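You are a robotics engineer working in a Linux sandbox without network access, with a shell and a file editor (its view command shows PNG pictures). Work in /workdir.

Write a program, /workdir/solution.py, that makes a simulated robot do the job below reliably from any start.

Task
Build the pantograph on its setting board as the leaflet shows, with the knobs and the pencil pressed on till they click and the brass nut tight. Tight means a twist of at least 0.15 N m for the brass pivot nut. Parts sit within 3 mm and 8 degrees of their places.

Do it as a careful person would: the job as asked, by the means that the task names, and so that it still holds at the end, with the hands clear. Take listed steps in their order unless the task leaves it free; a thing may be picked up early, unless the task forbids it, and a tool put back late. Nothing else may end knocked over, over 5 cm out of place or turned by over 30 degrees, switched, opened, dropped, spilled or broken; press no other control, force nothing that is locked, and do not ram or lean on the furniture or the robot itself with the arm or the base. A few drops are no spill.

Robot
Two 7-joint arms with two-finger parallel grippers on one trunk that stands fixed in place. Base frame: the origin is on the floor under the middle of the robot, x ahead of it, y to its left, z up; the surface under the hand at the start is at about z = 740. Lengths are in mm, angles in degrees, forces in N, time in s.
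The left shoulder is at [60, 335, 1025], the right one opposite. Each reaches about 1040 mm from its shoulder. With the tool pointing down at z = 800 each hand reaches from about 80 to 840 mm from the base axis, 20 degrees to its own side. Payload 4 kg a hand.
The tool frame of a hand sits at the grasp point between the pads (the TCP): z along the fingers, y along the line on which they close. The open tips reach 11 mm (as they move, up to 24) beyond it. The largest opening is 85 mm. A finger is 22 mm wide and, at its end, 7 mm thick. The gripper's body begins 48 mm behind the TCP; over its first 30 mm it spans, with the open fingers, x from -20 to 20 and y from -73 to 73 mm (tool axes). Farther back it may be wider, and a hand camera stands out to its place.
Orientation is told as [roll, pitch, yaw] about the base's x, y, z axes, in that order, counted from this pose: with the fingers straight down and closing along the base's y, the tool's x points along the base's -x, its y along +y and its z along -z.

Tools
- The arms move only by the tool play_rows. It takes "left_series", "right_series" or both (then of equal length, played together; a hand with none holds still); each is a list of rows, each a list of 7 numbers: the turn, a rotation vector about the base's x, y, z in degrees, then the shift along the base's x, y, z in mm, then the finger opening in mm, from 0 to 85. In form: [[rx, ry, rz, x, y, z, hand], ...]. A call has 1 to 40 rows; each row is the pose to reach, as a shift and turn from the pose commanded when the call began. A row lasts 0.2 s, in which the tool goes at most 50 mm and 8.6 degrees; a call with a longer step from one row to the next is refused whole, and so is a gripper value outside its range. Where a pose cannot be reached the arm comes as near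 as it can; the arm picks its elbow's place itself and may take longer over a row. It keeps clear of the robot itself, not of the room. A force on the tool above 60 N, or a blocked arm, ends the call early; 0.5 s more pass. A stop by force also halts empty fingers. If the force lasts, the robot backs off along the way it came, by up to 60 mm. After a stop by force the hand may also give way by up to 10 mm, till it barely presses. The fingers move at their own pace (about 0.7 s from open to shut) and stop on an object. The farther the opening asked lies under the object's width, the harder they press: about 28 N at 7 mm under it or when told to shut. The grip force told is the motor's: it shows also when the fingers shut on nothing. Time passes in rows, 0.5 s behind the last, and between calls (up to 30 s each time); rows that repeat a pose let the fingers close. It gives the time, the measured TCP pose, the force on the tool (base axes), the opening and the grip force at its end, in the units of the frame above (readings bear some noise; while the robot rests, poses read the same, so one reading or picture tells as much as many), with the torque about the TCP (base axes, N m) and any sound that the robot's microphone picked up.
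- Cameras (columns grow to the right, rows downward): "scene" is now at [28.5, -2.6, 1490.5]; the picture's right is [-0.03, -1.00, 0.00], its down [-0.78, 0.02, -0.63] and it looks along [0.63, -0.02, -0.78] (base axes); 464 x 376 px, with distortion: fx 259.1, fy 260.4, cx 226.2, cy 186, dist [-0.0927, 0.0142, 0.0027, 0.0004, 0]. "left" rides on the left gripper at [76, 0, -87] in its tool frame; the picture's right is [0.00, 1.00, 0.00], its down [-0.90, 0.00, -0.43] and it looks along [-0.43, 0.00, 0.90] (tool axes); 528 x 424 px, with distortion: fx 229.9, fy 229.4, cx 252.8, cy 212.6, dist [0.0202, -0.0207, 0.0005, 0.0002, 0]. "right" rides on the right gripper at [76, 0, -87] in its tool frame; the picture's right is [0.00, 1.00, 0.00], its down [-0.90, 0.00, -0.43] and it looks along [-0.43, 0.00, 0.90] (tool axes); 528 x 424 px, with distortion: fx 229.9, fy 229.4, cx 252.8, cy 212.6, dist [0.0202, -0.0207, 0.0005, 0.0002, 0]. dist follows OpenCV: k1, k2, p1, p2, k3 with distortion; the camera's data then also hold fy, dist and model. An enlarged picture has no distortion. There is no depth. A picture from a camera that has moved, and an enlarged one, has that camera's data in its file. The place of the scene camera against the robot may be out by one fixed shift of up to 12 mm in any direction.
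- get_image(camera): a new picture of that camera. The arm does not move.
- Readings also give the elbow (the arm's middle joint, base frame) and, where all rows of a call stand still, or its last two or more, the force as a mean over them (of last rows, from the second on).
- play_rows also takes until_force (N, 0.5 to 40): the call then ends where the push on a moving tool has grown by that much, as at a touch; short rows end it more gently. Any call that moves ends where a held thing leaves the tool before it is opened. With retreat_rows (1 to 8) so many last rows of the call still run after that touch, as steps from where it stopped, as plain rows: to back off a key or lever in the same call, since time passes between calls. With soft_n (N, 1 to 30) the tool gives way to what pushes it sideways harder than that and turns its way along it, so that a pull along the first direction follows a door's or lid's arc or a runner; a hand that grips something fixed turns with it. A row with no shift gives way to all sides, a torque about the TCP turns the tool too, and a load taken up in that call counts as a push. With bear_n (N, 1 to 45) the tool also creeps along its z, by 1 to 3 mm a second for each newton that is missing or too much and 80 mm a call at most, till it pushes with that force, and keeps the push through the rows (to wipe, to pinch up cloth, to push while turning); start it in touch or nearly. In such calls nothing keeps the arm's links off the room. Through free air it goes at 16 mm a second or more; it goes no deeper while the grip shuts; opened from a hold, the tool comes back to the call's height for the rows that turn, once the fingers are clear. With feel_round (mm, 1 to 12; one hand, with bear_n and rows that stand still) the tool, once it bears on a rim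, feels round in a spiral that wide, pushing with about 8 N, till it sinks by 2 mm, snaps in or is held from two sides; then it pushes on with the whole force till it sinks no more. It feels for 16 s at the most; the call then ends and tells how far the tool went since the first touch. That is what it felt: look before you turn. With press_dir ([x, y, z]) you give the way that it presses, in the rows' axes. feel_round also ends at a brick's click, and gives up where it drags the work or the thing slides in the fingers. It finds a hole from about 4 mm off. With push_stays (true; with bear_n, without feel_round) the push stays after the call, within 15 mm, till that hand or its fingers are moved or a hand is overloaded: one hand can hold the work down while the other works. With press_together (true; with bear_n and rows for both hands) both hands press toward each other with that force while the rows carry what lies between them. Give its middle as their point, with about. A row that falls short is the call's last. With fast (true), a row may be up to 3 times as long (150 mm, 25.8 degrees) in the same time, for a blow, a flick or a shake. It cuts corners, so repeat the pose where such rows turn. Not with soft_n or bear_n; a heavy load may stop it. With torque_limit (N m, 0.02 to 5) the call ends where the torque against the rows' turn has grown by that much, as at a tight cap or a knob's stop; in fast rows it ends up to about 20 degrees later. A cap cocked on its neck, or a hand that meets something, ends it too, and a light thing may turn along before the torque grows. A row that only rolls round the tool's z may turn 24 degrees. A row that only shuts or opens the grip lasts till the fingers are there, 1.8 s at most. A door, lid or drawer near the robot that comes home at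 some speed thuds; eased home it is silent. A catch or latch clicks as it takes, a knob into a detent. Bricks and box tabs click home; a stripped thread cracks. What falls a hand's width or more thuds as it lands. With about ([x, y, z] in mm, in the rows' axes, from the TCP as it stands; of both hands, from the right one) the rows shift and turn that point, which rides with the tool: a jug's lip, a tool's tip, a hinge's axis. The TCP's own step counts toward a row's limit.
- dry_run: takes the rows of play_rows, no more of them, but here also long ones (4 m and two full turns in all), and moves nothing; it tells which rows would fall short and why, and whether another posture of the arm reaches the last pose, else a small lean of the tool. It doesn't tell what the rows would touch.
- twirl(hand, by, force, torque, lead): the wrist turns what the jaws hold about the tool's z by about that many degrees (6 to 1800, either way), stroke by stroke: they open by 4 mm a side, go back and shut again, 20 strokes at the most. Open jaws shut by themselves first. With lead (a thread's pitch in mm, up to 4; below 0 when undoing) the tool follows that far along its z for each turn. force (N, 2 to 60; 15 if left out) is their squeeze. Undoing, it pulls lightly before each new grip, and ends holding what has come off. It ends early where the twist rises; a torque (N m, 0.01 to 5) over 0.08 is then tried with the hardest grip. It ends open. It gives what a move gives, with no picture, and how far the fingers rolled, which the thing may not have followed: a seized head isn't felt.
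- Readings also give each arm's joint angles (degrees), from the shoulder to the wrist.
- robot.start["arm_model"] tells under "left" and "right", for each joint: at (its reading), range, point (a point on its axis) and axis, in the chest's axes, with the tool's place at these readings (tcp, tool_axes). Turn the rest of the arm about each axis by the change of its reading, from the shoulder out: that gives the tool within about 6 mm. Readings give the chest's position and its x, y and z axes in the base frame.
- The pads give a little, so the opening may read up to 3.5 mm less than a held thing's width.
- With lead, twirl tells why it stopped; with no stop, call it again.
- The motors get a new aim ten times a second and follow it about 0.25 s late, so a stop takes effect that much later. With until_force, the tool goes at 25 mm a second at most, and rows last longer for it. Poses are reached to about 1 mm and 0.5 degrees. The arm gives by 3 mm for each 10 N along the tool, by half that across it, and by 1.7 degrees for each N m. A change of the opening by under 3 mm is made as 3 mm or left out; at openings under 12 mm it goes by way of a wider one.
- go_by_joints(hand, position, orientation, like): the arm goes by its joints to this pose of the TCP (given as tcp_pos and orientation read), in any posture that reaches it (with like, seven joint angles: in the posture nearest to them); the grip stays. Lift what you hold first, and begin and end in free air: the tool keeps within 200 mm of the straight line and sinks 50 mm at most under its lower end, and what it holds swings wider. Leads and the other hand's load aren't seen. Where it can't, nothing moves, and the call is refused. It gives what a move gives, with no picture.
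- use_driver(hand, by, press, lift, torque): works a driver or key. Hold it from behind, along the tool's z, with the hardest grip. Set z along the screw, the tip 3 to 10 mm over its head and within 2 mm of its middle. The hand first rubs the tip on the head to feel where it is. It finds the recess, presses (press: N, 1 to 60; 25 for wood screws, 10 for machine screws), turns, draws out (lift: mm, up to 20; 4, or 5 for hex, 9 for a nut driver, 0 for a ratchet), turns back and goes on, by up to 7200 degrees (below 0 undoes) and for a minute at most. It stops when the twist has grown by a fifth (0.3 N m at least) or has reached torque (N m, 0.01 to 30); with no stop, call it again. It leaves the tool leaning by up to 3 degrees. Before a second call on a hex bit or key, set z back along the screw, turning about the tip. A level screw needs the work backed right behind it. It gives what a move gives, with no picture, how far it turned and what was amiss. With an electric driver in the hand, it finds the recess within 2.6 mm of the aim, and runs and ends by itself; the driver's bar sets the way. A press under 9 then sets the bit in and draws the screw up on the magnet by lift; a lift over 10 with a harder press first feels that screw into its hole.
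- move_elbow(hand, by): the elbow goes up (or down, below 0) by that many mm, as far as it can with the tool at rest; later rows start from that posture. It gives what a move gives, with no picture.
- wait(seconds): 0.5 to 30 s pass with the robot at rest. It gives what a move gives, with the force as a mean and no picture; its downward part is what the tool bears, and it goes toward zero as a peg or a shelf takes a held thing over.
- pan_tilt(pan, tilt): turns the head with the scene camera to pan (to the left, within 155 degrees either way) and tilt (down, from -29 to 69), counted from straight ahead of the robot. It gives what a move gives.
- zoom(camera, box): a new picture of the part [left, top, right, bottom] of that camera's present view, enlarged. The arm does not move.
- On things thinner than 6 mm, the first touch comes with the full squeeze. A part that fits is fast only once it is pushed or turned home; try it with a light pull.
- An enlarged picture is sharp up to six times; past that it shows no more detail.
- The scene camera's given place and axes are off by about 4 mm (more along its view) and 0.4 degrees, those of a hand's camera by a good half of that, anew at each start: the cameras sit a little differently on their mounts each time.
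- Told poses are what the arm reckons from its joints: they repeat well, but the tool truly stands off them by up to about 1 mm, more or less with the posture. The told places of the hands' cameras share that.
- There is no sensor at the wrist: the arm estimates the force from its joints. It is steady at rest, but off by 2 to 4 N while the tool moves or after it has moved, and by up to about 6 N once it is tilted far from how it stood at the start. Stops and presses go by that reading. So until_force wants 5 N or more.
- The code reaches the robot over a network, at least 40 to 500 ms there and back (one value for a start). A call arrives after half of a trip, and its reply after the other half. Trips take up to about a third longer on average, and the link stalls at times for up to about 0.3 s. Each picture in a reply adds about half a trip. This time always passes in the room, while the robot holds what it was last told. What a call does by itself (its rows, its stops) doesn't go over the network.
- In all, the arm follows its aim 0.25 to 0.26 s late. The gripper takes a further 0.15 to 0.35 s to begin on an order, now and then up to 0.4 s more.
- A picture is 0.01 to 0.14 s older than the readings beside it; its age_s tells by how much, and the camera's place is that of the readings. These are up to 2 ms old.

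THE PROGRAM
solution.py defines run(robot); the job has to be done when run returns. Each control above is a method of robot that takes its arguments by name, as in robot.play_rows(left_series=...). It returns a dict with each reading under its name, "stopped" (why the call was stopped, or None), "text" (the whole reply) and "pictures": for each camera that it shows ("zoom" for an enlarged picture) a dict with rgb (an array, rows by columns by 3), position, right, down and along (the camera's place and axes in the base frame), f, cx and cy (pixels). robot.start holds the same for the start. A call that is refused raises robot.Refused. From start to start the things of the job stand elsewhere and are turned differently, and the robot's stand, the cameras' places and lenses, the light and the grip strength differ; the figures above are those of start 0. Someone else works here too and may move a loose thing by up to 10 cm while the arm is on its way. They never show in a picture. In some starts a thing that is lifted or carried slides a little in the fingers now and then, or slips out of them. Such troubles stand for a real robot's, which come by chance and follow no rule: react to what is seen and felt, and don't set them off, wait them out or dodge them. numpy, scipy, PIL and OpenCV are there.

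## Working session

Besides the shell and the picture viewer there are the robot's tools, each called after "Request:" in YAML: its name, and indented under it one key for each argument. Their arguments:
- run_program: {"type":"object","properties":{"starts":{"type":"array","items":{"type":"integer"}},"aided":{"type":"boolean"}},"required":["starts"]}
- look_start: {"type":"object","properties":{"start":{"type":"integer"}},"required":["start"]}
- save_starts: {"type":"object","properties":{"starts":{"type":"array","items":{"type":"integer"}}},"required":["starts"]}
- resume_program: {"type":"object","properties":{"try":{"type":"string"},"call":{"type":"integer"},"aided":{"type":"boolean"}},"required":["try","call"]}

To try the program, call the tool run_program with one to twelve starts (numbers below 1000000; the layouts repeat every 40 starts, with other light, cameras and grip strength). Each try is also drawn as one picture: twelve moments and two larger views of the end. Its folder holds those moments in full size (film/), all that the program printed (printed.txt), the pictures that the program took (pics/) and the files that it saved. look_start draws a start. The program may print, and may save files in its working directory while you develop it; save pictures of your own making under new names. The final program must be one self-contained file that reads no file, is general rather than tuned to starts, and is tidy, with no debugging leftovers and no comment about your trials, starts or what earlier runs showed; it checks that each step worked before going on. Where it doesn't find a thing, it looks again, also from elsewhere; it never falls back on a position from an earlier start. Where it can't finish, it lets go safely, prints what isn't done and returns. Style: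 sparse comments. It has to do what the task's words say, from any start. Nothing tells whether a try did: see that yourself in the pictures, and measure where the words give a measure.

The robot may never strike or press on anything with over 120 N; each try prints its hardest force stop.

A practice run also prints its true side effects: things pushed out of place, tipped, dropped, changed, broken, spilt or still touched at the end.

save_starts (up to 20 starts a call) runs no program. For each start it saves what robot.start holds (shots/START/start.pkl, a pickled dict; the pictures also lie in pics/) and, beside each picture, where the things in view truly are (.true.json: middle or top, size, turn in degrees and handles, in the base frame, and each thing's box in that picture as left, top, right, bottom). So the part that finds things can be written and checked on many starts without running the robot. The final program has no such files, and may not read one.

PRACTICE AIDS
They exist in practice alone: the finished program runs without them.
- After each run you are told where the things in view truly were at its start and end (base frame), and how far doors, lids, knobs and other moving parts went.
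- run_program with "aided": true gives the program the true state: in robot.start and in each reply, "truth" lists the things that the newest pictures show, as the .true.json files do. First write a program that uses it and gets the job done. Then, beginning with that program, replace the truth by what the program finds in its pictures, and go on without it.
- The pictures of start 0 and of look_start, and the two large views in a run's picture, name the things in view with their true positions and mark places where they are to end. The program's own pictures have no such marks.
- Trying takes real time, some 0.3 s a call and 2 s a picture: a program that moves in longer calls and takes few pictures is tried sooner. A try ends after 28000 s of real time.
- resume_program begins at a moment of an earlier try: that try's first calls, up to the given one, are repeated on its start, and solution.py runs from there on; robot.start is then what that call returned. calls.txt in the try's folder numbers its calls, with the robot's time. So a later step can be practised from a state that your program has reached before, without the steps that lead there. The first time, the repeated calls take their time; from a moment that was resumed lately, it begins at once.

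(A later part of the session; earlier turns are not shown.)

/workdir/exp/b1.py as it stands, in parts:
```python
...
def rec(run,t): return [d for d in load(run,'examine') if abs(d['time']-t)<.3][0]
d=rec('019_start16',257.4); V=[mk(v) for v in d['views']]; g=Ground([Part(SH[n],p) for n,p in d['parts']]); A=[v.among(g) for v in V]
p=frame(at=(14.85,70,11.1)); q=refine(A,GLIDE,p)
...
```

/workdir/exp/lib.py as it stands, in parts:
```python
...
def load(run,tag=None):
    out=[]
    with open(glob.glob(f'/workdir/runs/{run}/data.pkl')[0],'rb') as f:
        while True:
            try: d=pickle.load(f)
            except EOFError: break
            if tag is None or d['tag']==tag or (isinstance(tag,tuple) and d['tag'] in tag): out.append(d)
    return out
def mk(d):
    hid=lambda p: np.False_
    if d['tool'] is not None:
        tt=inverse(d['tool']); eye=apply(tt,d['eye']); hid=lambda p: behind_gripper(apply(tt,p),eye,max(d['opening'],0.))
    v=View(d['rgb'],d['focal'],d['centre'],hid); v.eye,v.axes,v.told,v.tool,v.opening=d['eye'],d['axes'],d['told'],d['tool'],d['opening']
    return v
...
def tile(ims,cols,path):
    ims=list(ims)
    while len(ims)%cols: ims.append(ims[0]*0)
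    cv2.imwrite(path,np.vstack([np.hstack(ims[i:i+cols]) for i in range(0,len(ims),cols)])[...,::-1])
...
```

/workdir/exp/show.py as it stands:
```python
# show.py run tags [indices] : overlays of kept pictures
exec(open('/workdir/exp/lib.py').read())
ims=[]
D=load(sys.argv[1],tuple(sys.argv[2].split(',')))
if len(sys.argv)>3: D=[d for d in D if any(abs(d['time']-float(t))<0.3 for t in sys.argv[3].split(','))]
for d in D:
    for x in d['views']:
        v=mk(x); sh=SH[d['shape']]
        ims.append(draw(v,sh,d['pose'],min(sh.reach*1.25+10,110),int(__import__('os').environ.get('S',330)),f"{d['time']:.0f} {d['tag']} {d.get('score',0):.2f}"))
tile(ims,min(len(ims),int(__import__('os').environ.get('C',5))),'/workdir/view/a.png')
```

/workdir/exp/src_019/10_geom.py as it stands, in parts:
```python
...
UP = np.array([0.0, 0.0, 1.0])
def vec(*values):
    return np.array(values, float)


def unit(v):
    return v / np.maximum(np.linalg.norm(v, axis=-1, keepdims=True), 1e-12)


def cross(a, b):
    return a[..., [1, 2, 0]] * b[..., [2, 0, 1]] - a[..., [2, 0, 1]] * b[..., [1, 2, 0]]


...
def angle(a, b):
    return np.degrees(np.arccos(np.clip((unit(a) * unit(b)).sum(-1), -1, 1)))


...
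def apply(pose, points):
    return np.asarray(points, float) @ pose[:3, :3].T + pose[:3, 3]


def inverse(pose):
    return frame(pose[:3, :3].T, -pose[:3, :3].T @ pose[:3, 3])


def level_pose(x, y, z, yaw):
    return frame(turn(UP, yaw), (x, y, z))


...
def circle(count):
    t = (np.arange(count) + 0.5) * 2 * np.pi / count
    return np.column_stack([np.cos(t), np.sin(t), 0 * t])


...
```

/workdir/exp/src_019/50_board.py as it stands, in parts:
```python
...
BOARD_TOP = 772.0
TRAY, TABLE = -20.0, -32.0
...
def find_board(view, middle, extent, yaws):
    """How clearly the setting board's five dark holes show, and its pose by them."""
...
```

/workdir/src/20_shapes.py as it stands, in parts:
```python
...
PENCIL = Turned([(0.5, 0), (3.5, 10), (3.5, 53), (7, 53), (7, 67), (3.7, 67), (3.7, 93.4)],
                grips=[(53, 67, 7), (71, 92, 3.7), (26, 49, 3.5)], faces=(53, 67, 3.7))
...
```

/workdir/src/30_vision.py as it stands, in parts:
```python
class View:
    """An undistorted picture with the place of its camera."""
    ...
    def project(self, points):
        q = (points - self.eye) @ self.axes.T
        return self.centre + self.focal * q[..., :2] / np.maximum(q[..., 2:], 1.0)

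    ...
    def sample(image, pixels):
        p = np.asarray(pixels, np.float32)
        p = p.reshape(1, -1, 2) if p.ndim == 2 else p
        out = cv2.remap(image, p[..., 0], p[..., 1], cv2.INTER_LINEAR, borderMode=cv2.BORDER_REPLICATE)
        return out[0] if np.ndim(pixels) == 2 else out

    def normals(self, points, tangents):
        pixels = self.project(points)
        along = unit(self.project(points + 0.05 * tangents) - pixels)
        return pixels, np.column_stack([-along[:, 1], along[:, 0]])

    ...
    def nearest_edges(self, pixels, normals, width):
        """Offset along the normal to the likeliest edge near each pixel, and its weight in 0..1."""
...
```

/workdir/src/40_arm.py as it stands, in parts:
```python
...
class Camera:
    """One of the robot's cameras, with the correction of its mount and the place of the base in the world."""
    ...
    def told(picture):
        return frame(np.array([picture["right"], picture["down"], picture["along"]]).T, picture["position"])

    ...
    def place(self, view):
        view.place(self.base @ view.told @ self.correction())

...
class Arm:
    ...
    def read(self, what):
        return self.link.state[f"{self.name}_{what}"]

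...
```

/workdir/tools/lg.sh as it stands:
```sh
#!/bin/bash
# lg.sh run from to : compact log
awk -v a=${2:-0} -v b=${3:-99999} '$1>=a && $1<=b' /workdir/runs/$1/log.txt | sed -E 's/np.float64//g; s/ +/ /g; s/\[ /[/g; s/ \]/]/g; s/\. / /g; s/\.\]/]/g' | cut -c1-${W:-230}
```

View /workdir/view/a.png

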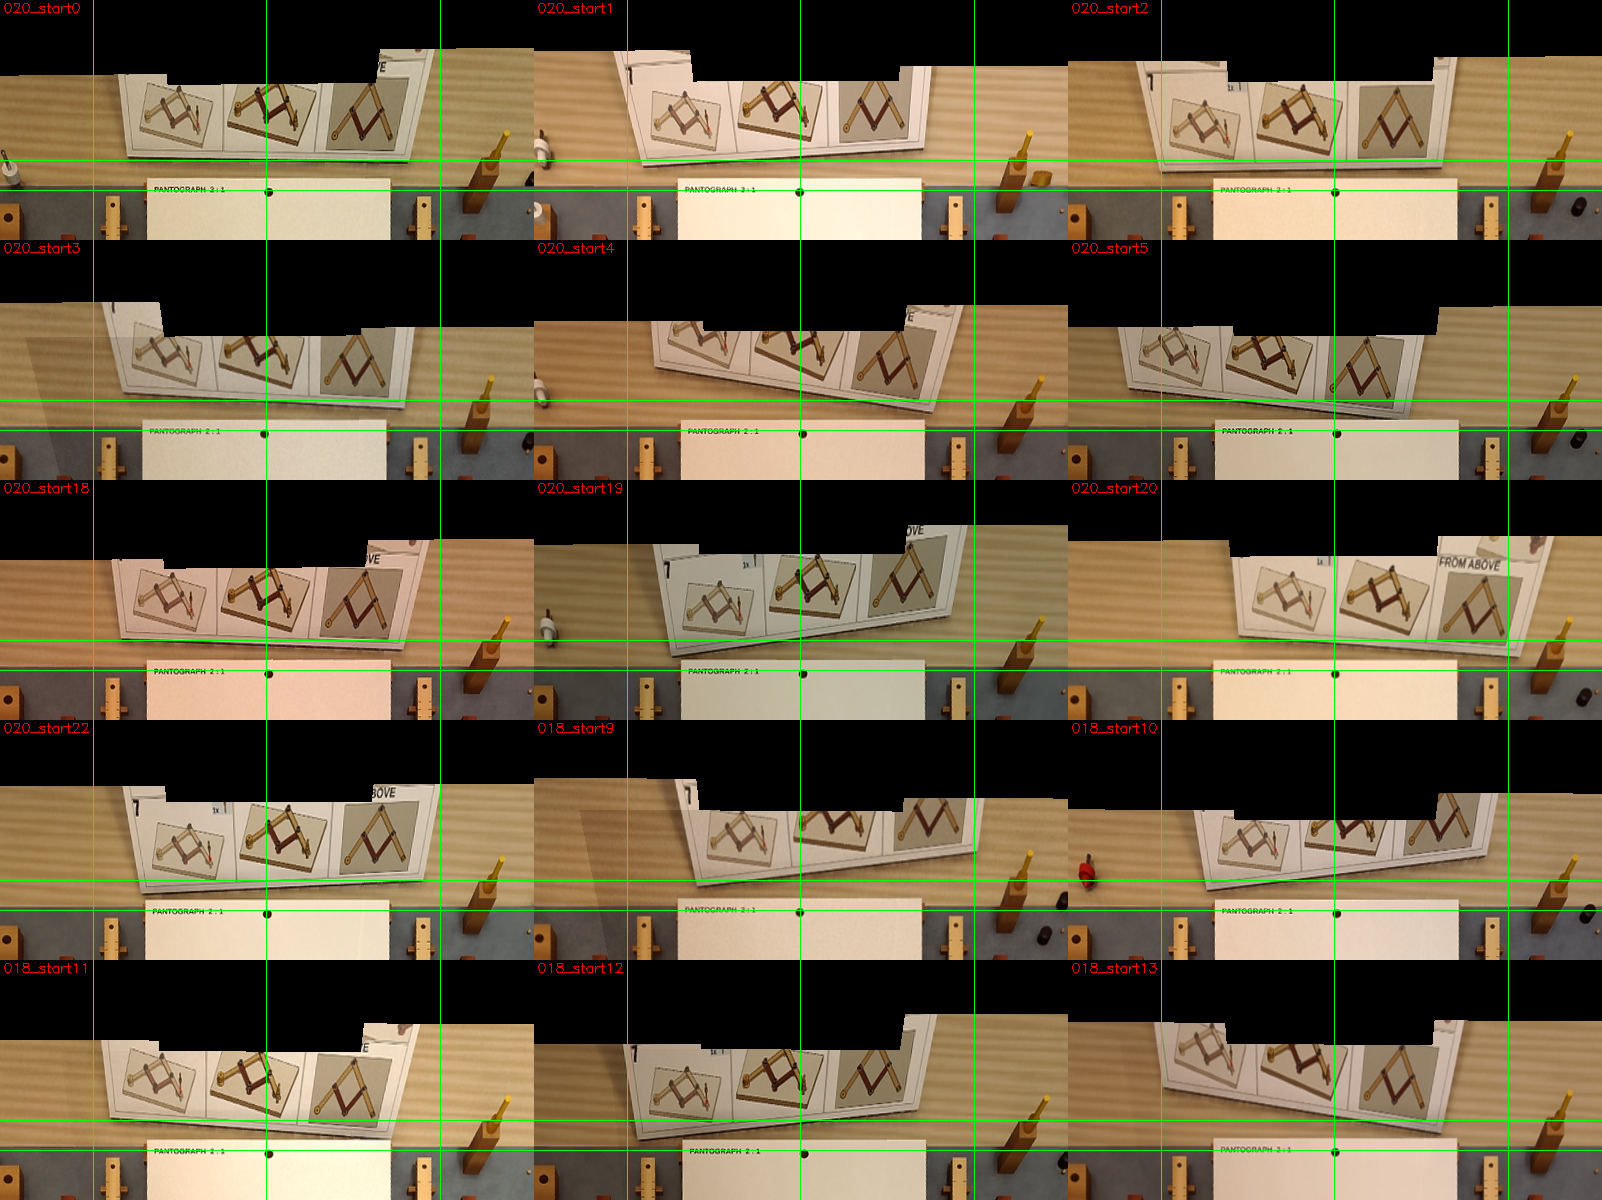

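```bash
cd /workdir; python3 - <<'EOF'
import cv2,numpy as np,pickle
ims=[]
for s in (1,4,19):
    st=pickle.load(open(f'shots/{s}/start.pkl','rb'))
    row=[cv2.resize(st['pictures'][c]['rgb'],(528,424)) for c in ('scene','left','right')]
    ims.append(np.hstack(row))
cv2.imwrite('view/a.png',np.vstack(ims)[...,::-1])
EOF
```

```text
(no output)
```

View /workdir/view/a.png

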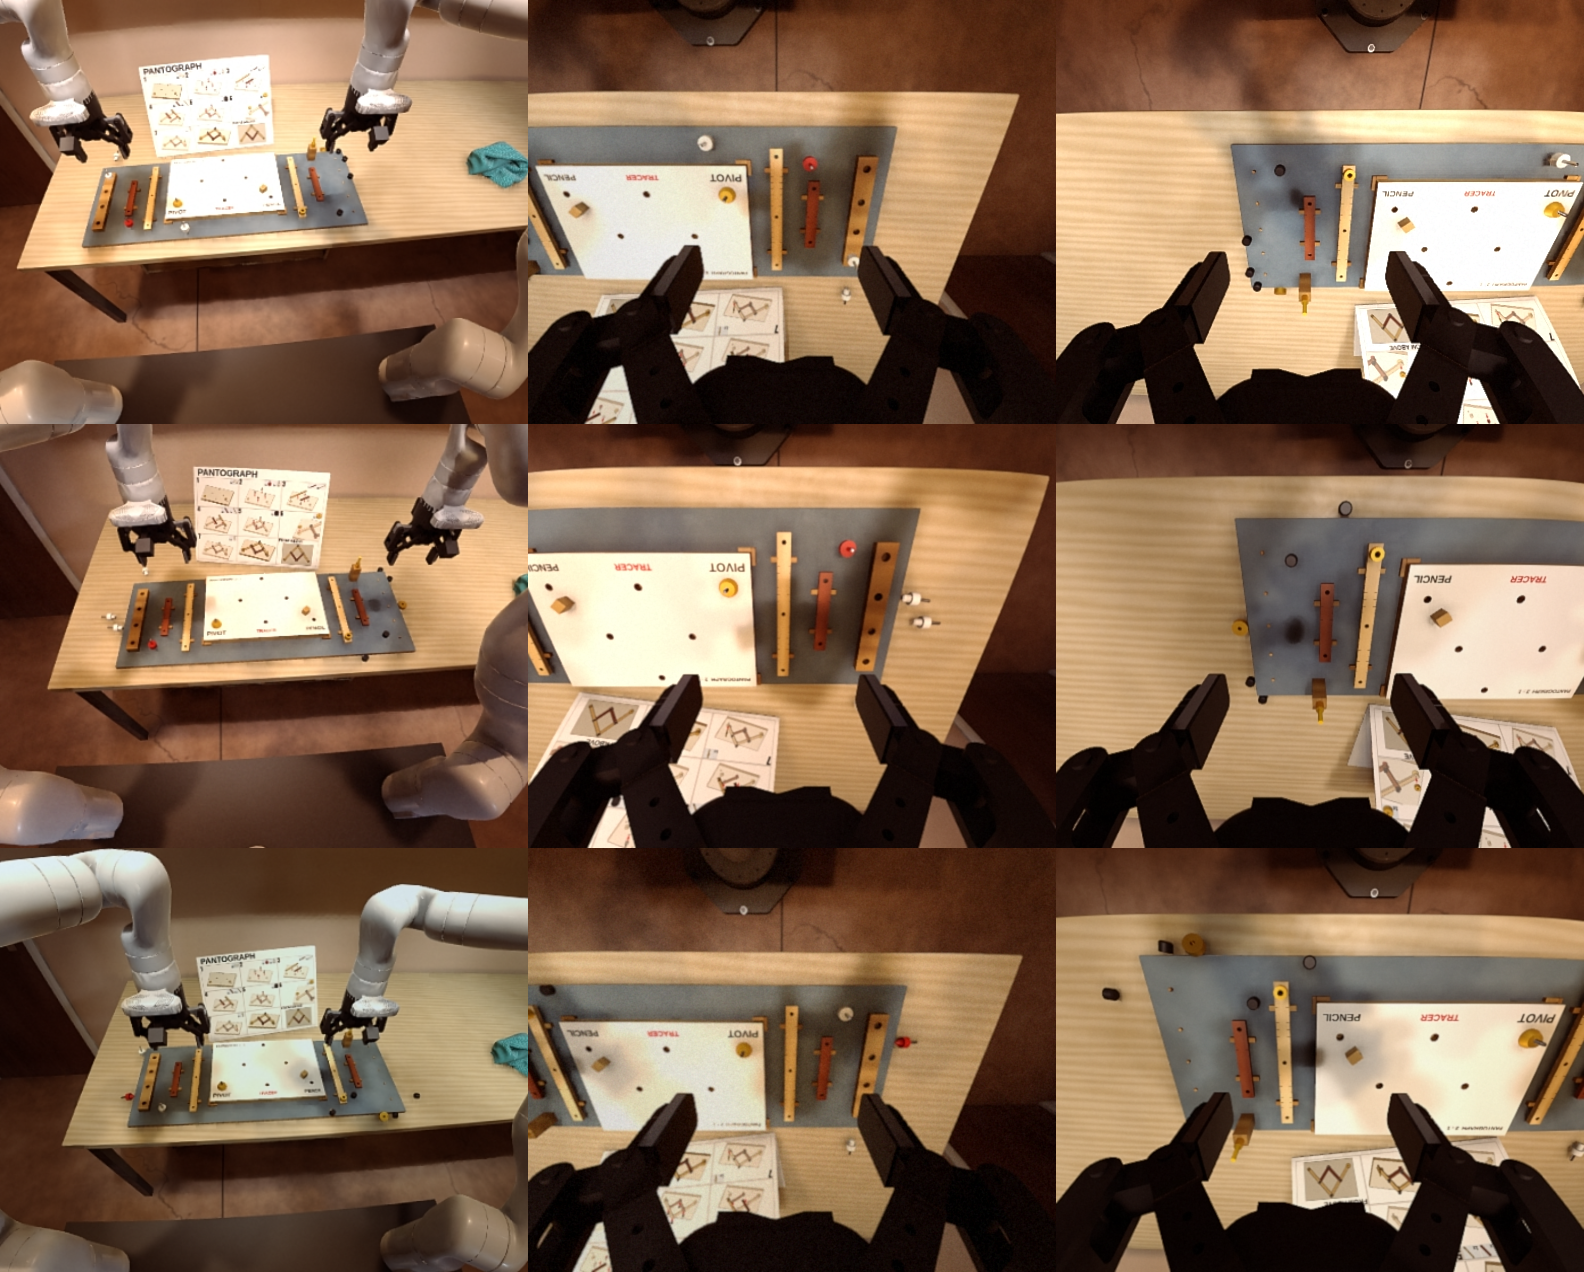

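```bash
cd /workdir; cat > exp/l1.py <<'EOF'
exec(open('/workdir/exp/lib.py').read()); import json
np.set_printoptions(precision=1,suppress=True,linewidth=200)
def sview(s):
    st=pickle.load(open(f'/workdir/shots/{s}/start.pkl','rb')); p=st['pictures']['scene']; k=3
    K=np.array([[p['f'],0,p['cx']],[0,p['fy'],p['cy']],[0,0,1]]); K2=np.array([[k*p['f'],0,k*p['cx']],[0,k*p['f'],k*p['cy']],[0,0,1]])
    m=cv2.initUndistortRectifyMap(K,np.array(p['dist']),None,K2,(464*k,376*k),cv2.CV_32FC1)
    v=View(cv2.remap(p['rgb'],*m,cv2.INTER_CUBIC),k*p['f'],k*vec(p['cx'],p['cy']),lambda q:np.False_)
    v.place(Camera.told(p)); sc,b=find_board(v,vec(640,0,BOARD_TOP),220,np.arange(-5,5.1)); v.place(inverse(b)@Camera.told(p)); return v
def outline(x):
    w,h,lean,x0,y0,yaw=x; up=vec(np.sin(np.radians(lean)),0,np.cos(np.radians(lean))); S=vec(0,1,0); P=[];T=[]
    t=np.linspace(-.95,.95,60)[:,None]
    for e in (0,1): P.append(t*S*w/2+e*h*up); T.append(np.tile(S,(60,1)))
    for e in (-1,1): P.append(e*S*w/2+(t+1)/2*h*up); T.append(np.tile(up,(60,1)))
    F=level_pose(x0,y0,TABLE,yaw); return apply(F,np.vstack(P)),np.vstack(T)@F[:3,:3].T
if __name__=='__main__':
  ims=[]
  for s,x in ((1,(190,27,-3.5)),(4,(195,5,9)),(19,(185,-17,-8.5)),(2,(167,47,-1)),(18,(175,5,2)),(22,(170,-23,-2.5))):
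    v=sview(s); best=None
    for h,lean in itertools.product((280,300,320,340),(20,25,30,35)):
        y=np.r_[420.,h,lean,x]
        for wd in (5,4,3,2,1.5):
            P,T=outline(y); px,n=v.normals(P,T); off,wt=v.nearest_edges(px,n,wd); tgt=px+n*off[:,None]
            y=least_squares(lambda z:((v.project(outline(z)[0])-tgt)*n).sum(1)*np.sqrt(wt),y).x
        if best is None or wt.mean()>best[0]: best=(wt.mean(),y)
    print(s,round(best[0],2),best[1]); im=v.rgb.copy(); px=v.project(outline(best[1])[0])
    for u in px: cv2.circle(im,(int(u[0]),int(u[1])),1,(0,255,0),-1)
    c=px.mean(0).astype(int); ims.append(im[max(c[1]-190,0):max(c[1]-190,0)+380,c[0]-250:c[0]+250])
  tile(ims,3,'view/a.png')
EOF
python3 exp/l1.py
```

```text
1 0.88 [424.3 302.7  29.7 185.1  24.8   3.4]
4 0.23 [399.6 305.3  14.7 190.8   9.5   7.4]
19 0.29 [423.4 279.6  23.7 182.2 -17.5  -5.1]
2 0.88 [428.1 306.1  29.6 167.5  50.4   0.7]
18 0.58 [415.6 305.1  28.3 174.6   3.3  -1.1]
22 0.87 [423.8 301.8  30.2 170.  -22.2   2.6]
```

View /workdir/view/a.png

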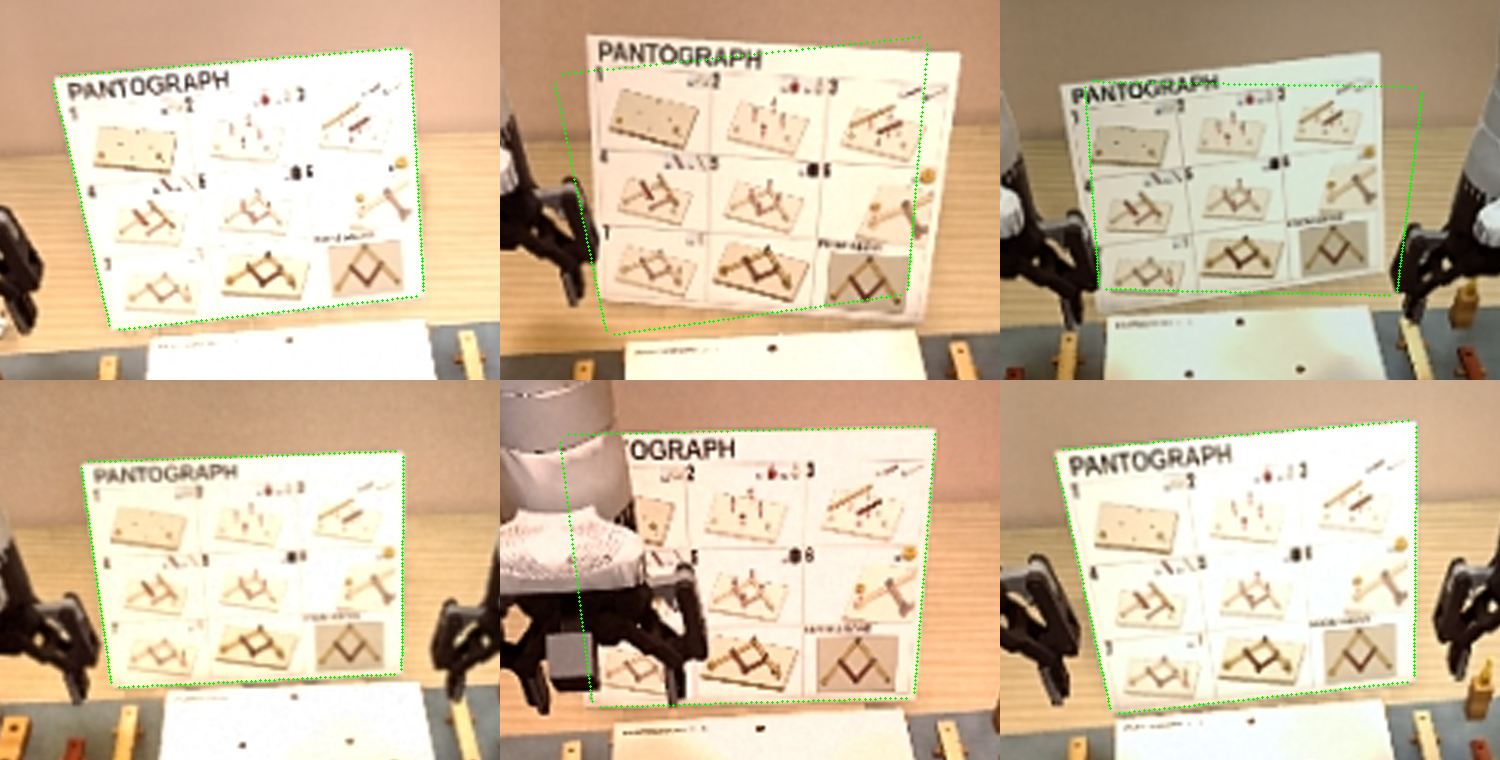

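```bash
cd /workdir; W=200 tools/lg.sh 020_start22 1136 1500 | grep -v "play_rows stopped" | cut -c1-175 | grep -v likely | head -60
```

```text
1136.3 #499 SABOTAGE the pencil [5.38 -211.44 144.95]
1140.6 #502 FAILED sabotage
1142.1 #503 recover [5.18 -211.24 145.05] 0.0
1145.0 #505 TROUBLE sabotage
1150.0 #509 examine pencil [5.5 -211.17 -10] -> [19.83 -187.72 -10.92] tilt 97.55 score 0.25
1150.0 #509 wider pencil [5.5 -211.17 -10] -> [61.94 -188.34 -13.79] tilt 92.3 score 0.36
1170.4 #517 examine pencil [56.57 -189.4 -12.5] -> [75.89 -178.91 -0.67] tilt 76.34 score 0.37
1170.4 #517 wider pencil [56.57 -189.4 -12.5] -> [75.89 -178.91 -0.67] tilt 76.34 score 0.37
1182.7 #521 examine pencil [30.12 -195.51 -12.5] -> [49.15 -190.51 -13.04] tilt 93.25 score 0.44
1182.7 #521 wider pencil [30.12 -195.51 -12.5] -> [74.93 -181.18 -5.72] tilt 89.33 score 0.33
1202.5 #529 examine pencil [56.57 -189.4 -12.5] -> [75.82 -178.89 -0.63] tilt 76.25 score 0.37
1202.5 #529 wider pencil [56.57 -189.4 -12.5] -> [75.82 -178.89 -0.63] tilt 76.25 score 0.37
1215.1 #533 examine pencil [30.12 -195.51 -12.5] -> [49.23 -190.64 -13.02] tilt 93.28 score 0.44
1215.1 #533 wider pencil [30.12 -195.51 -12.5] -> [76.32 -186.89 -11.26] tilt 94.99 score 0.34
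1235.8 #541 examine pencil [60.05 -188.45 -12.5] -> [49.5 -190.84 -12.32] tilt 90.68 score 0.53
1235.8 #541 == pencil move right price 21.31 part [49.5 -190.84 -12.32] 90.68 pick [-15 -0.68 -166.12] place [0 0 -90] to [-120 -300 -13.03] 90.0 w 7.0 [14 20] [-22.25 -5.96 -
1242.9 #543 glance [-0.03 0.11 0] [-0 0 -0.12] score 0.58
1249.5 #546 closed 7.2 22.8 [0.25 -0.72 -0.07] [0.5 -1 2.2]
1254.3 #548 in hand [0.15 0.57 1.09] 3.16 score 0.57 0.56 width 7.2
1258.1 #550 set down [0.47 -0.24 0.21] [1.1 -2.2 3.9]
1269.1 #558 examine pencil [-119.44 -300.25 -12.83] -> [-117.43 -300.31 -12.2] tilt 90.6 score 0.6
1269.1 #558 == pencil move right price 13.42 part [-117.43 -300.31 -12.2] 90.6 pick [0 0.6 89.5] place [0 0 -120] to [-120 -300 -13.03] 90.0 w 7.4 [20.4 20.4] [-21.54 0 34.8]
1277.3 #560 glance [0.07 0.51 0] [-0 0 -0.05] score 0.62
1283.3 #563 closed 7.6 22.7 [0.87 0.13 -0.22] [1.4 0.6 1.6]
1289.6 #565 in hand [0.91 -0.25 0.4] 0.63 score 0.59 0.59 width 7.6
1293.4 #567 set down [-0.52 -0.37 0.17] [1.5 -0 2.9]
1303.9 #575 examine pencil [-120.52 -300.32 -12.78] -> [-119.84 -300.24 -12.73] tilt 89.66 score 0.57
1303.9 #575 == the pencil mount right price 12.38 part [-119.84 -300.24 -12.73] 89.66 pick [0 44.66 -120.18] place [0 -45 -90] to [-70 -140 33.7] 0.0 w 7.4 [20.4 20.4] [-19.12
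1303.9 #575 reset [-8.6 25.4 -35.7 104.1 17.5 56 -23]
1315.3 #579 glance [-0.2 -0.2 0] [-0 0 0.19] score 0.62
1321.1 #582 closed 7.6 23.0 [-0.11 -0.09 0.08] [-0.2 0.4 0.7]
1326.4 #584 in hand [-1.18 0.69 1.22] -2.99 score 0.69 0.67 width 7.6
1326.4 #584 mark [1.1 -0.07 0] 0.82
1331.3 #587 felt [-0.19 -0.97 52.91] [1.6 1.4 2.8] [-0.09 0.07 0.29]
1333.8 #588 bore [-0.09 -0.77 52.81] [1.1 1.8 7.9]
1336.9 #591 in hand [0.16 -0.42 -0.08] 0.81 score 0.67 0.65 width 7.6
1336.9 #591 mark [0.81 0.15 0] 0.8
1341.9 #594 felt [0.05 0.03 52.92] [1.7 2.5 -0.3] [-0.08 -0.07 -0.27]
1344.3 #595 bore [-0.05 0.43 52.72] [1.6 2.1 6.4]
1361.5 #596 > play_rows {'the right tool went since the first touch': [-0.2, 1.7, -3.1]}
1361.5 #596 felt round [-0.45 2.13 49.42] [0.8 2.3 7.4] [-0.38 -0.22 0.66]
1366.0 #600 glance [-0.05 -1.13 -1.96] [3.92 0.63 -0.01] score 0.14
1372.3 #604 examine pencil [-69.37 -138.07 83.25] -> [-59.36 -148.07 74.81] tilt 25.18 score 0.31
1372.3 #604 wider pencil [-69.37 -138.07 83.25] -> [-59.36 -148.07 74.82] tilt 25.19 score 0.31
1391.8 #612 examine pencil [-57.38 -203.64 -12.5] -> [-61.42 -190.55 -0.16] tilt 110.31 score 0.54
1391.8 #612 == pencil move right price 7.89 part [-61.42 -190.55 -0.16] 110.31 pick [0 20.31 -99.07] place [0 0 -120] to [-120 -300 -13.03] 90.0 w 14.0 [27 27] [-21.51 -0 13.3
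1399.3 #614 glance [0.12 0.29 0] [-0 0 -0.11] score 0.59
1405.2 #617 closed 13.6 22.2 [-0.54 0.45 -0.34] [-0.9 -1.7 1.5]
1408.5 #619 in hand [-1.05 -0.08 1.36] -1.54 score 0.51 0.45 width 13.6
1412.3 #621 set down [0.36 -0.06 -0.21] [-0.4 0.4 2.4]
1422.9 #629 examine pencil [-119.66 -300.11 -13.27] -> [-119.17 -299.34 -12.81] tilt 89.84 score 0.59
1422.9 #629 == the pencil mount right price 12.55 part [-119.17 -299.34 -12.81] 89.84 pick [0 44.84 -120.31] place [0 -45 -90] to [-70 -140 33.7] 0.0 w 7.4 [20.4 20.4] [-19.12
1430.4 #631 glance [0.03 0.08 0] [-0 -0 0.05] score 0.6
1436.0 #634 closed 7.6 22.0 [-0.28 -0.13 -0.29] [0.3 0.3 -0.4]
1441.3 #636 in hand [-1.18 0.28 0.72] -2.75 score 0.7 0.66 width 7.6
1441.3 #636 mark [0.36 1.47 0] 0.82
1446.3 #639 felt [0.32 -0.06 53.16] [1 2.5 3] [0.05 0.07 -0.01]
1448.7 #640 bore [0.32 0.44 52.96] [0.1 2.7 8.3]
1451.9 #643 in hand [0.16 -0.05 -0.02] 0.38 score 0.65 0.62 width 7.6
1451.9 #643 mark [0.63 1.58 0] 0.81
```

```bash
cd /workdir; W=200 tools/lg.sh 020_start1 735 800 | cut -c1-170;  W=200 tools/lg.sh 020_start20 425 470 | cut -c1-170; W=200 tools/lg.sh 020_start22 585 640 | cut -c1-150
```

```text
 740.2 #407 glance [-0.48 0.7 0] [0 0 0] score 0.76
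 745.2 #410 closed 27.9 29.2 [0.23 -0.32 0.01] [-0.4 -0.5 0.6]
 748.4 #412 in hand [-0.34 0.15 -0.18] 0.28 score 0.69 0.69 width 27.9
 748.4 #412 mark [-0.75 0.07 0] 0.61
 753.6 #415 > play_rows stopped in row 4 (left hand): touch 
 753.6 #415 felt [0.09 0.21 6.33] [-1.1 -0.4 1.8] [0.15 0.06 -0.09]
 756.0 #416 bore [0.09 0.21 6.33] [-3.2 0.5 8.6]
 763.8 #417 > play_rows stopped in row 8 (left hand): it sank and bears again, or is held from two sides {'the left tool went since the first touch': [-2.3, 0.4, -0.5]}
 763.8 #417 felt round [-2.31 0.61 5.63] [-1.4 -0 1.8] [-0.56 -1.96 -0.18]
 786.6 #418 > twirl {'fingers rolled': 360.0, 'strokes': 3}
 786.6 #418 twirled [-72.73 140.69 53.07] 42.0
 790.1 #422 glance [0.76 -0.5 0.06] [0.3 0.76 -0] score 0.73
 790.1 #422 reset [-13.9 52.8 -58.4 83.7 47.1 68 159.2]
 426.8 #211 closed 20.1 22.8 [-0.54 -0.01 -0.11] [0.4 -0.9 1.3]
 430.4 #213 in hand [-0.77 0.34 -0.1] 0.17 score 0.7 0.49 width 20.1
 436.2 #216 > play_rows stopped in row 8 (right hand): touch 
 436.2 #216 felt [1.15 0.59 13.57] [2.2 0.4 -1.5] [-0.07 0.23 -0.42]
 438.6 #217 bore [0.45 0.79 3.77] [0.7 -1.3 4.1]
 457.0 #218 > play_rows {'the right tool went since the first touch': [-1.5, -1.0, -1.1]}
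 457.0 #218 felt round [-1.45 -0.11 -3.53] [-0.3 -4.7 8] [0.38 -0.01 0.37]
 461.5 #222 glance [0.95 -0.13 2.28] [0.81 0.3 -0.38] score 0.71
 461.5 #222 drags [(6, [-22.0, -10.0]), (6, [-14.0, -20.0]), (6, [-2.0, -24.0]), (8, [-48.0, 4.0]), (8, [20.0, -43.0])]
 461.5 #222 == drag short bar right [-24.63 68.34 7.05] 4.58 tool [-24.63 68.34 36.08] [0 0 -135] by [-21.74 -10.17 0]
 585.2 #289 felt [-0.25 0.38 0.13] [-0.1 0.9 5.4] [-0.29 0.13 0.01]
 589.4 #293 glance [-0.27 0.37 0.13] [0.65 -0.74 0.02] score 0.8
 589.4 #293 == the lower short bar mount left price 2.77 part [-25.24 289.62 -7.96] 0.0 pick [0 0 179.97] place [0 0 140.48] to [-27.57 -35 16] 0.0 w 
 593.2 #295 glance [-1.02 0.03 0] [0 0 -0.38] score 0.15
 593.2 #295 FAILED the short bar has moved
 596.4 #297 TROUBLE the short bar has moved
 601.1 #301 examine short bar [-25.24 289.62 -7.96] -> [-29.87 287.18 -7.53] tilt 0.0 score 0.85
 601.1 #301 == the lower short bar mount left price 2.84 part [-29.87 287.18 -7.53] 0.0 pick [0 0 176.11] place [0 0 140.48] to [-27.57 -35 16] 0.0 w 
 604.4 #303 glance [0.42 -0.11 0] [0 0 0.01] score 0.72
 609.1 #306 closed 20.0 23.6 [0.33 -0.08 -0.09] [-0 2.3 -0.1]
 613.1 #308 in hand [-0.64 0.6 0.22] -0.46 score 0.63 0.38 width 20.0
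 619.3 #311 felt [0.3 -0.23 0.35] [-0.9 3.1 6.6] [-0.07 0.39 0.04]
 623.5 #315 glance [0.37 -0.31 -1.35] [-2.49 3.84 -0.18] score 0.77
 623.5 #315 == the upper short bar mount right price 2.76 part [-25.01 -290.23 -7.76] 0.0 pick [0 0 179.99] place [0 0 -140.48] to [-27.57 35 24] 0.0 
 632.0 #318 glance [0.03 0.06 0] [0 0 0.02] score 0.69
 636.8 #321 closed 20.0 23.1 [-0.2 0.05 -0.31] [1.3 -0.3 1.8]
```

```bash
cd /workdir; W=200 tools/lg.sh 020_start22 1500 1720 | grep -E "in hand|mark|felt|bore|mount" | cut -c1-175; grep -h -A9 "pencil mount.*w 7\.[04]" runs/01[89]*/log.txt | sed -E 's/ +/ /g' | grep -E "mount|in hand|mark|felt" | cut -c1-165; S=800 C=2 python3 exp/show.py 020_start22 hand 1326.4,1441.3
```

```text
1524.7 #671 in hand [-1.02 -0.29 0.54] -0.85 score 0.49 0.45 width 14.0
1539.0 #681 == the pencil mount right price 12.23 part [-115.51 -301.07 -12.35] 89.9 pick [0 44.9 -119.95] place [0 -45 -90] to [-70 -140 33.7] 0.0 w 7.4 [20.4 20.4] [-19.12 0
1559.5 #689 in hand [-1.72 0.11 1.64] -2.48 score 0.62 0.6 width 7.6
1559.5 #689 mark [0.94 0.99 0] 0.82
1564.5 #692 felt [0.27 -0.1 53.35] [0.8 -0.5 2.7] [-0.08 0.07 -0.11]
1567.0 #693 bore [0.37 0.2 53.15] [0.3 -1 7.8]
1570.2 #696 in hand [0.37 0.09 -0.26] -0.26 score 0.59 0.57 width 7.6
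1570.2 #696 mark [0.92 1.34 0] 0.8
1575.1 #699 felt [-0.12 -0.22 53.11] [-1.6 2.2 1.7] [0.06 -0 -0.04]
1577.5 #700 bore [0.18 0.18 52.91] [-2.1 2.4 9]
1594.6 #701 felt round [1.58 0.48 49.81] [-2.8 1 11] [-0.15 -0.29 -1.27]
1641.2 #724 in hand [-0.22 -0.23 -0.11] -0.81 score 0.53 0.54 width 14.0
1655.4 #734 == the pencil mount right price 12.45 part [-121.82 -298.27 -12.76] 89.73 pick [0 44.73 -119.84] place [0 -45 -90] to [-70 -140 33.7] 0.0 w 7.4 [20.4 20.4] [-19.12
1676.7 #742 in hand [-0.82 0.8 1.12] -2.65 score 0.69 0.66 width 7.6
1676.7 #742 mark [0.72 1.69 0] 0.81
1685.1 #745 felt [0.14 0.2 1.04] [-2.3 2.6 7] [-0.35 -0.07 0.03]
1330.0 #637 == the pencil mount right price 15.31 part [ -13.05 -132.68 6.97] 91.2 pick [ 0. 61.2 -88.67] place [ 0. -30. -105.] to [ -70. -140. 33.7] 0.0 w 7.4 [20.
1349.6 #645 in hand [-1.2 -0.58 2.61] 2.57 score 0.43 0.37 width 7.6
1349.6 #645 mark [-0.3 0.17 0. ] 0.63
1355.8 #648 felt [-0.43 -0.07 24.01] [-0.4 -1. 3. ] [-0.15 -0.05 -0.02]
1638.9 #812 == the pencil mount left price 15.22 part [-117.97 -297.12 -12.97] 89.87 pick [ 0. 44.87 149.43] place [ -0. -45. 30.] to [ -70. -140. 33.7] 0.0 w 7.4 [2
1661.1 #820 in hand [-1.76 -0.47 1.42] -2.39 score 0.64 0.64 width 7.6
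1661.1 #820 mark [0.72 0.78 0. ] 0.65
1668.4 #823 felt [ 0.17 -0.23 1.37] [-3.9 0.1 7.5] [ 0.13 -0.38 0. ]
1082.1 #511 == the pencil mount right price 5.02 part [ 100.15 -299.74 30.04] 0.0 pick [ 0. 15. -165.] place [ 0. 15. -150.] to [ -70. -140. 33.7] 0.0 w 7.4 [20.4 20
1103.7 #520 in hand [-0.42 -0.4 -0.28] -0.62 score 0.55 0.6 width 7.6
1103.7 #520 mark [ 0.9 -1.83 0. ] 0.67
1111.3 #523 felt [0.55 0.51 1.65] [-2.6 -2.6 6.7] [ 0.19 -0.33 0.05]
```

View /workdir/view/a.png

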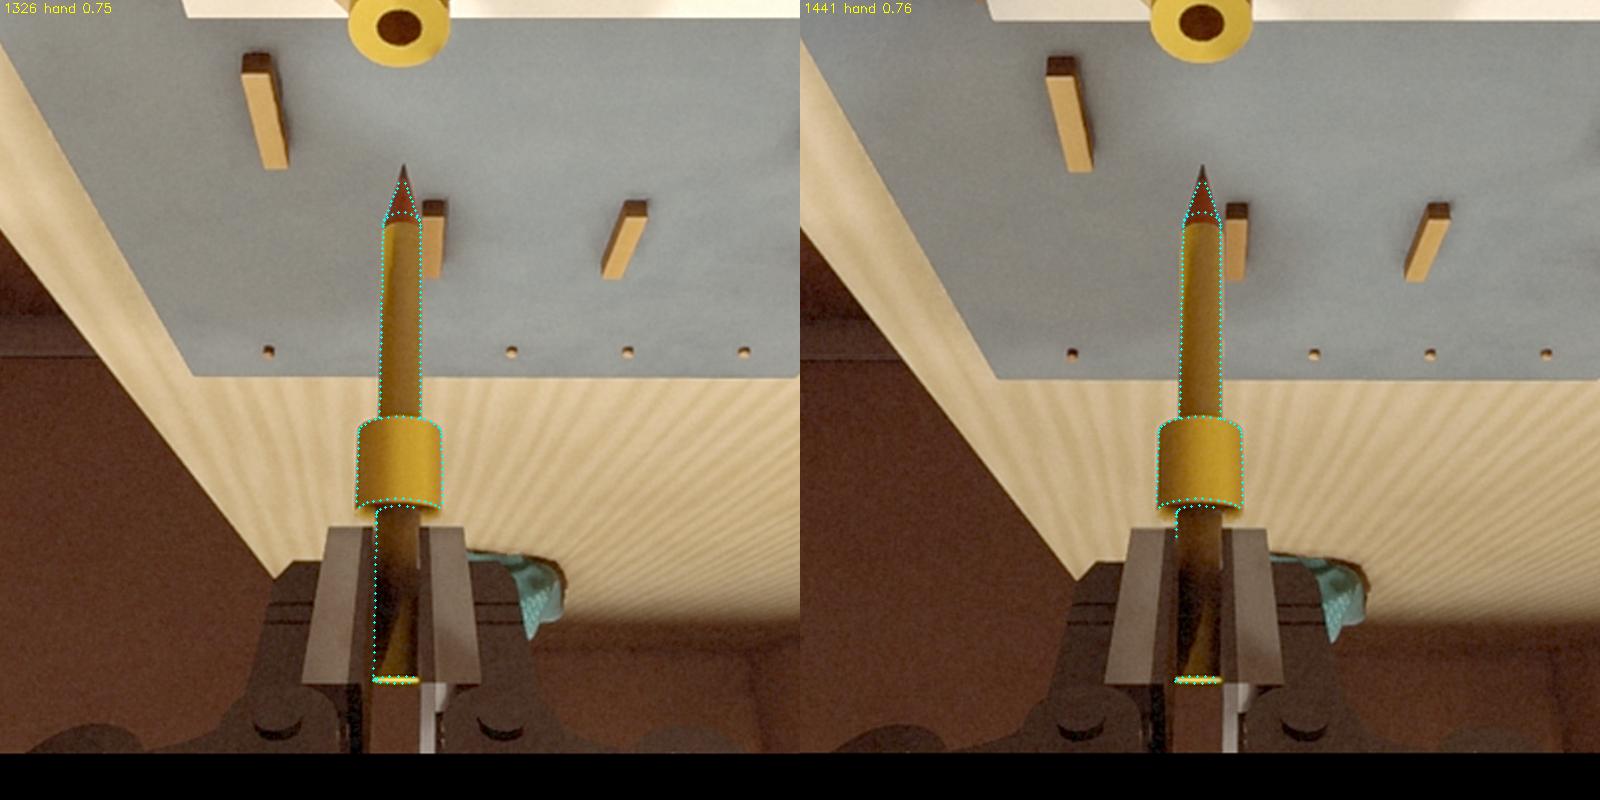

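```bash
cd /workdir; cat > exp/m0.py <<'EOF'
exec(open('/workdir/exp/lib.py').read())
np.set_printoptions(precision=2,suppress=True,linewidth=200)
R=[]
for run in ('020_start22','019_start16','018_start11'):
    for d in load(run,'examine'):
        if d['shape']=='pencil' and d['score']>0.55 and 80<angle(d['pose'][:3,2],UP)<100: R.append(d)
H=[d for run in ('020_start22','019_start16') for d in load(run,'hover') if d['shape']=='pencil' and d['score']>0.57 and 80<angle(d['pose'][:3,2],UP)<100]
print(len(R),len(H))
# unroll: picture resampled in the plane through the axis facing the eye
ims=[]
for d in R[:4]+H[:4]:
    for x in d['views'][:1]:
        v=mk(x); p=d['pose']; ax=p[:3,2]; side=unit(cross(ax,v.eye-p[:3,3])); zs=np.arange(-5,100,1/14); rs=np.arange(-9,9,1/7)[::1]
        rs=np.arange(-8.5,8.5,1/8.)
        G=p[:3,3]+(zs[None,:,None]-PENCIL.half)*ax+rs[:,None,None]*side
        im=v.sample(v.rgb,v.project(G)); im=np.clip(255*(im/255.)**0.6,0,255).astype(np.uint8).copy()
        for z in (0,10,53,67,93.4): cv2.line(im,(int((z+5)*14),0),(int((z+5)*14),136),(0,255,255),1)
        for r in (-7,-3.5,3.5,7): im[int((r+8.5)*8),::6]=(255,0,0)
        cv2.putText(im,f"{d['tag']} {angle(ax,v.eye-p[:3,3]):.0f}",(3,12),0,0.45,(255,255,0),1); ims.append(im)
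tile(ims,1,'view/a.png')
EOF
python3 exp/m0.py
```

```text
13 9
```

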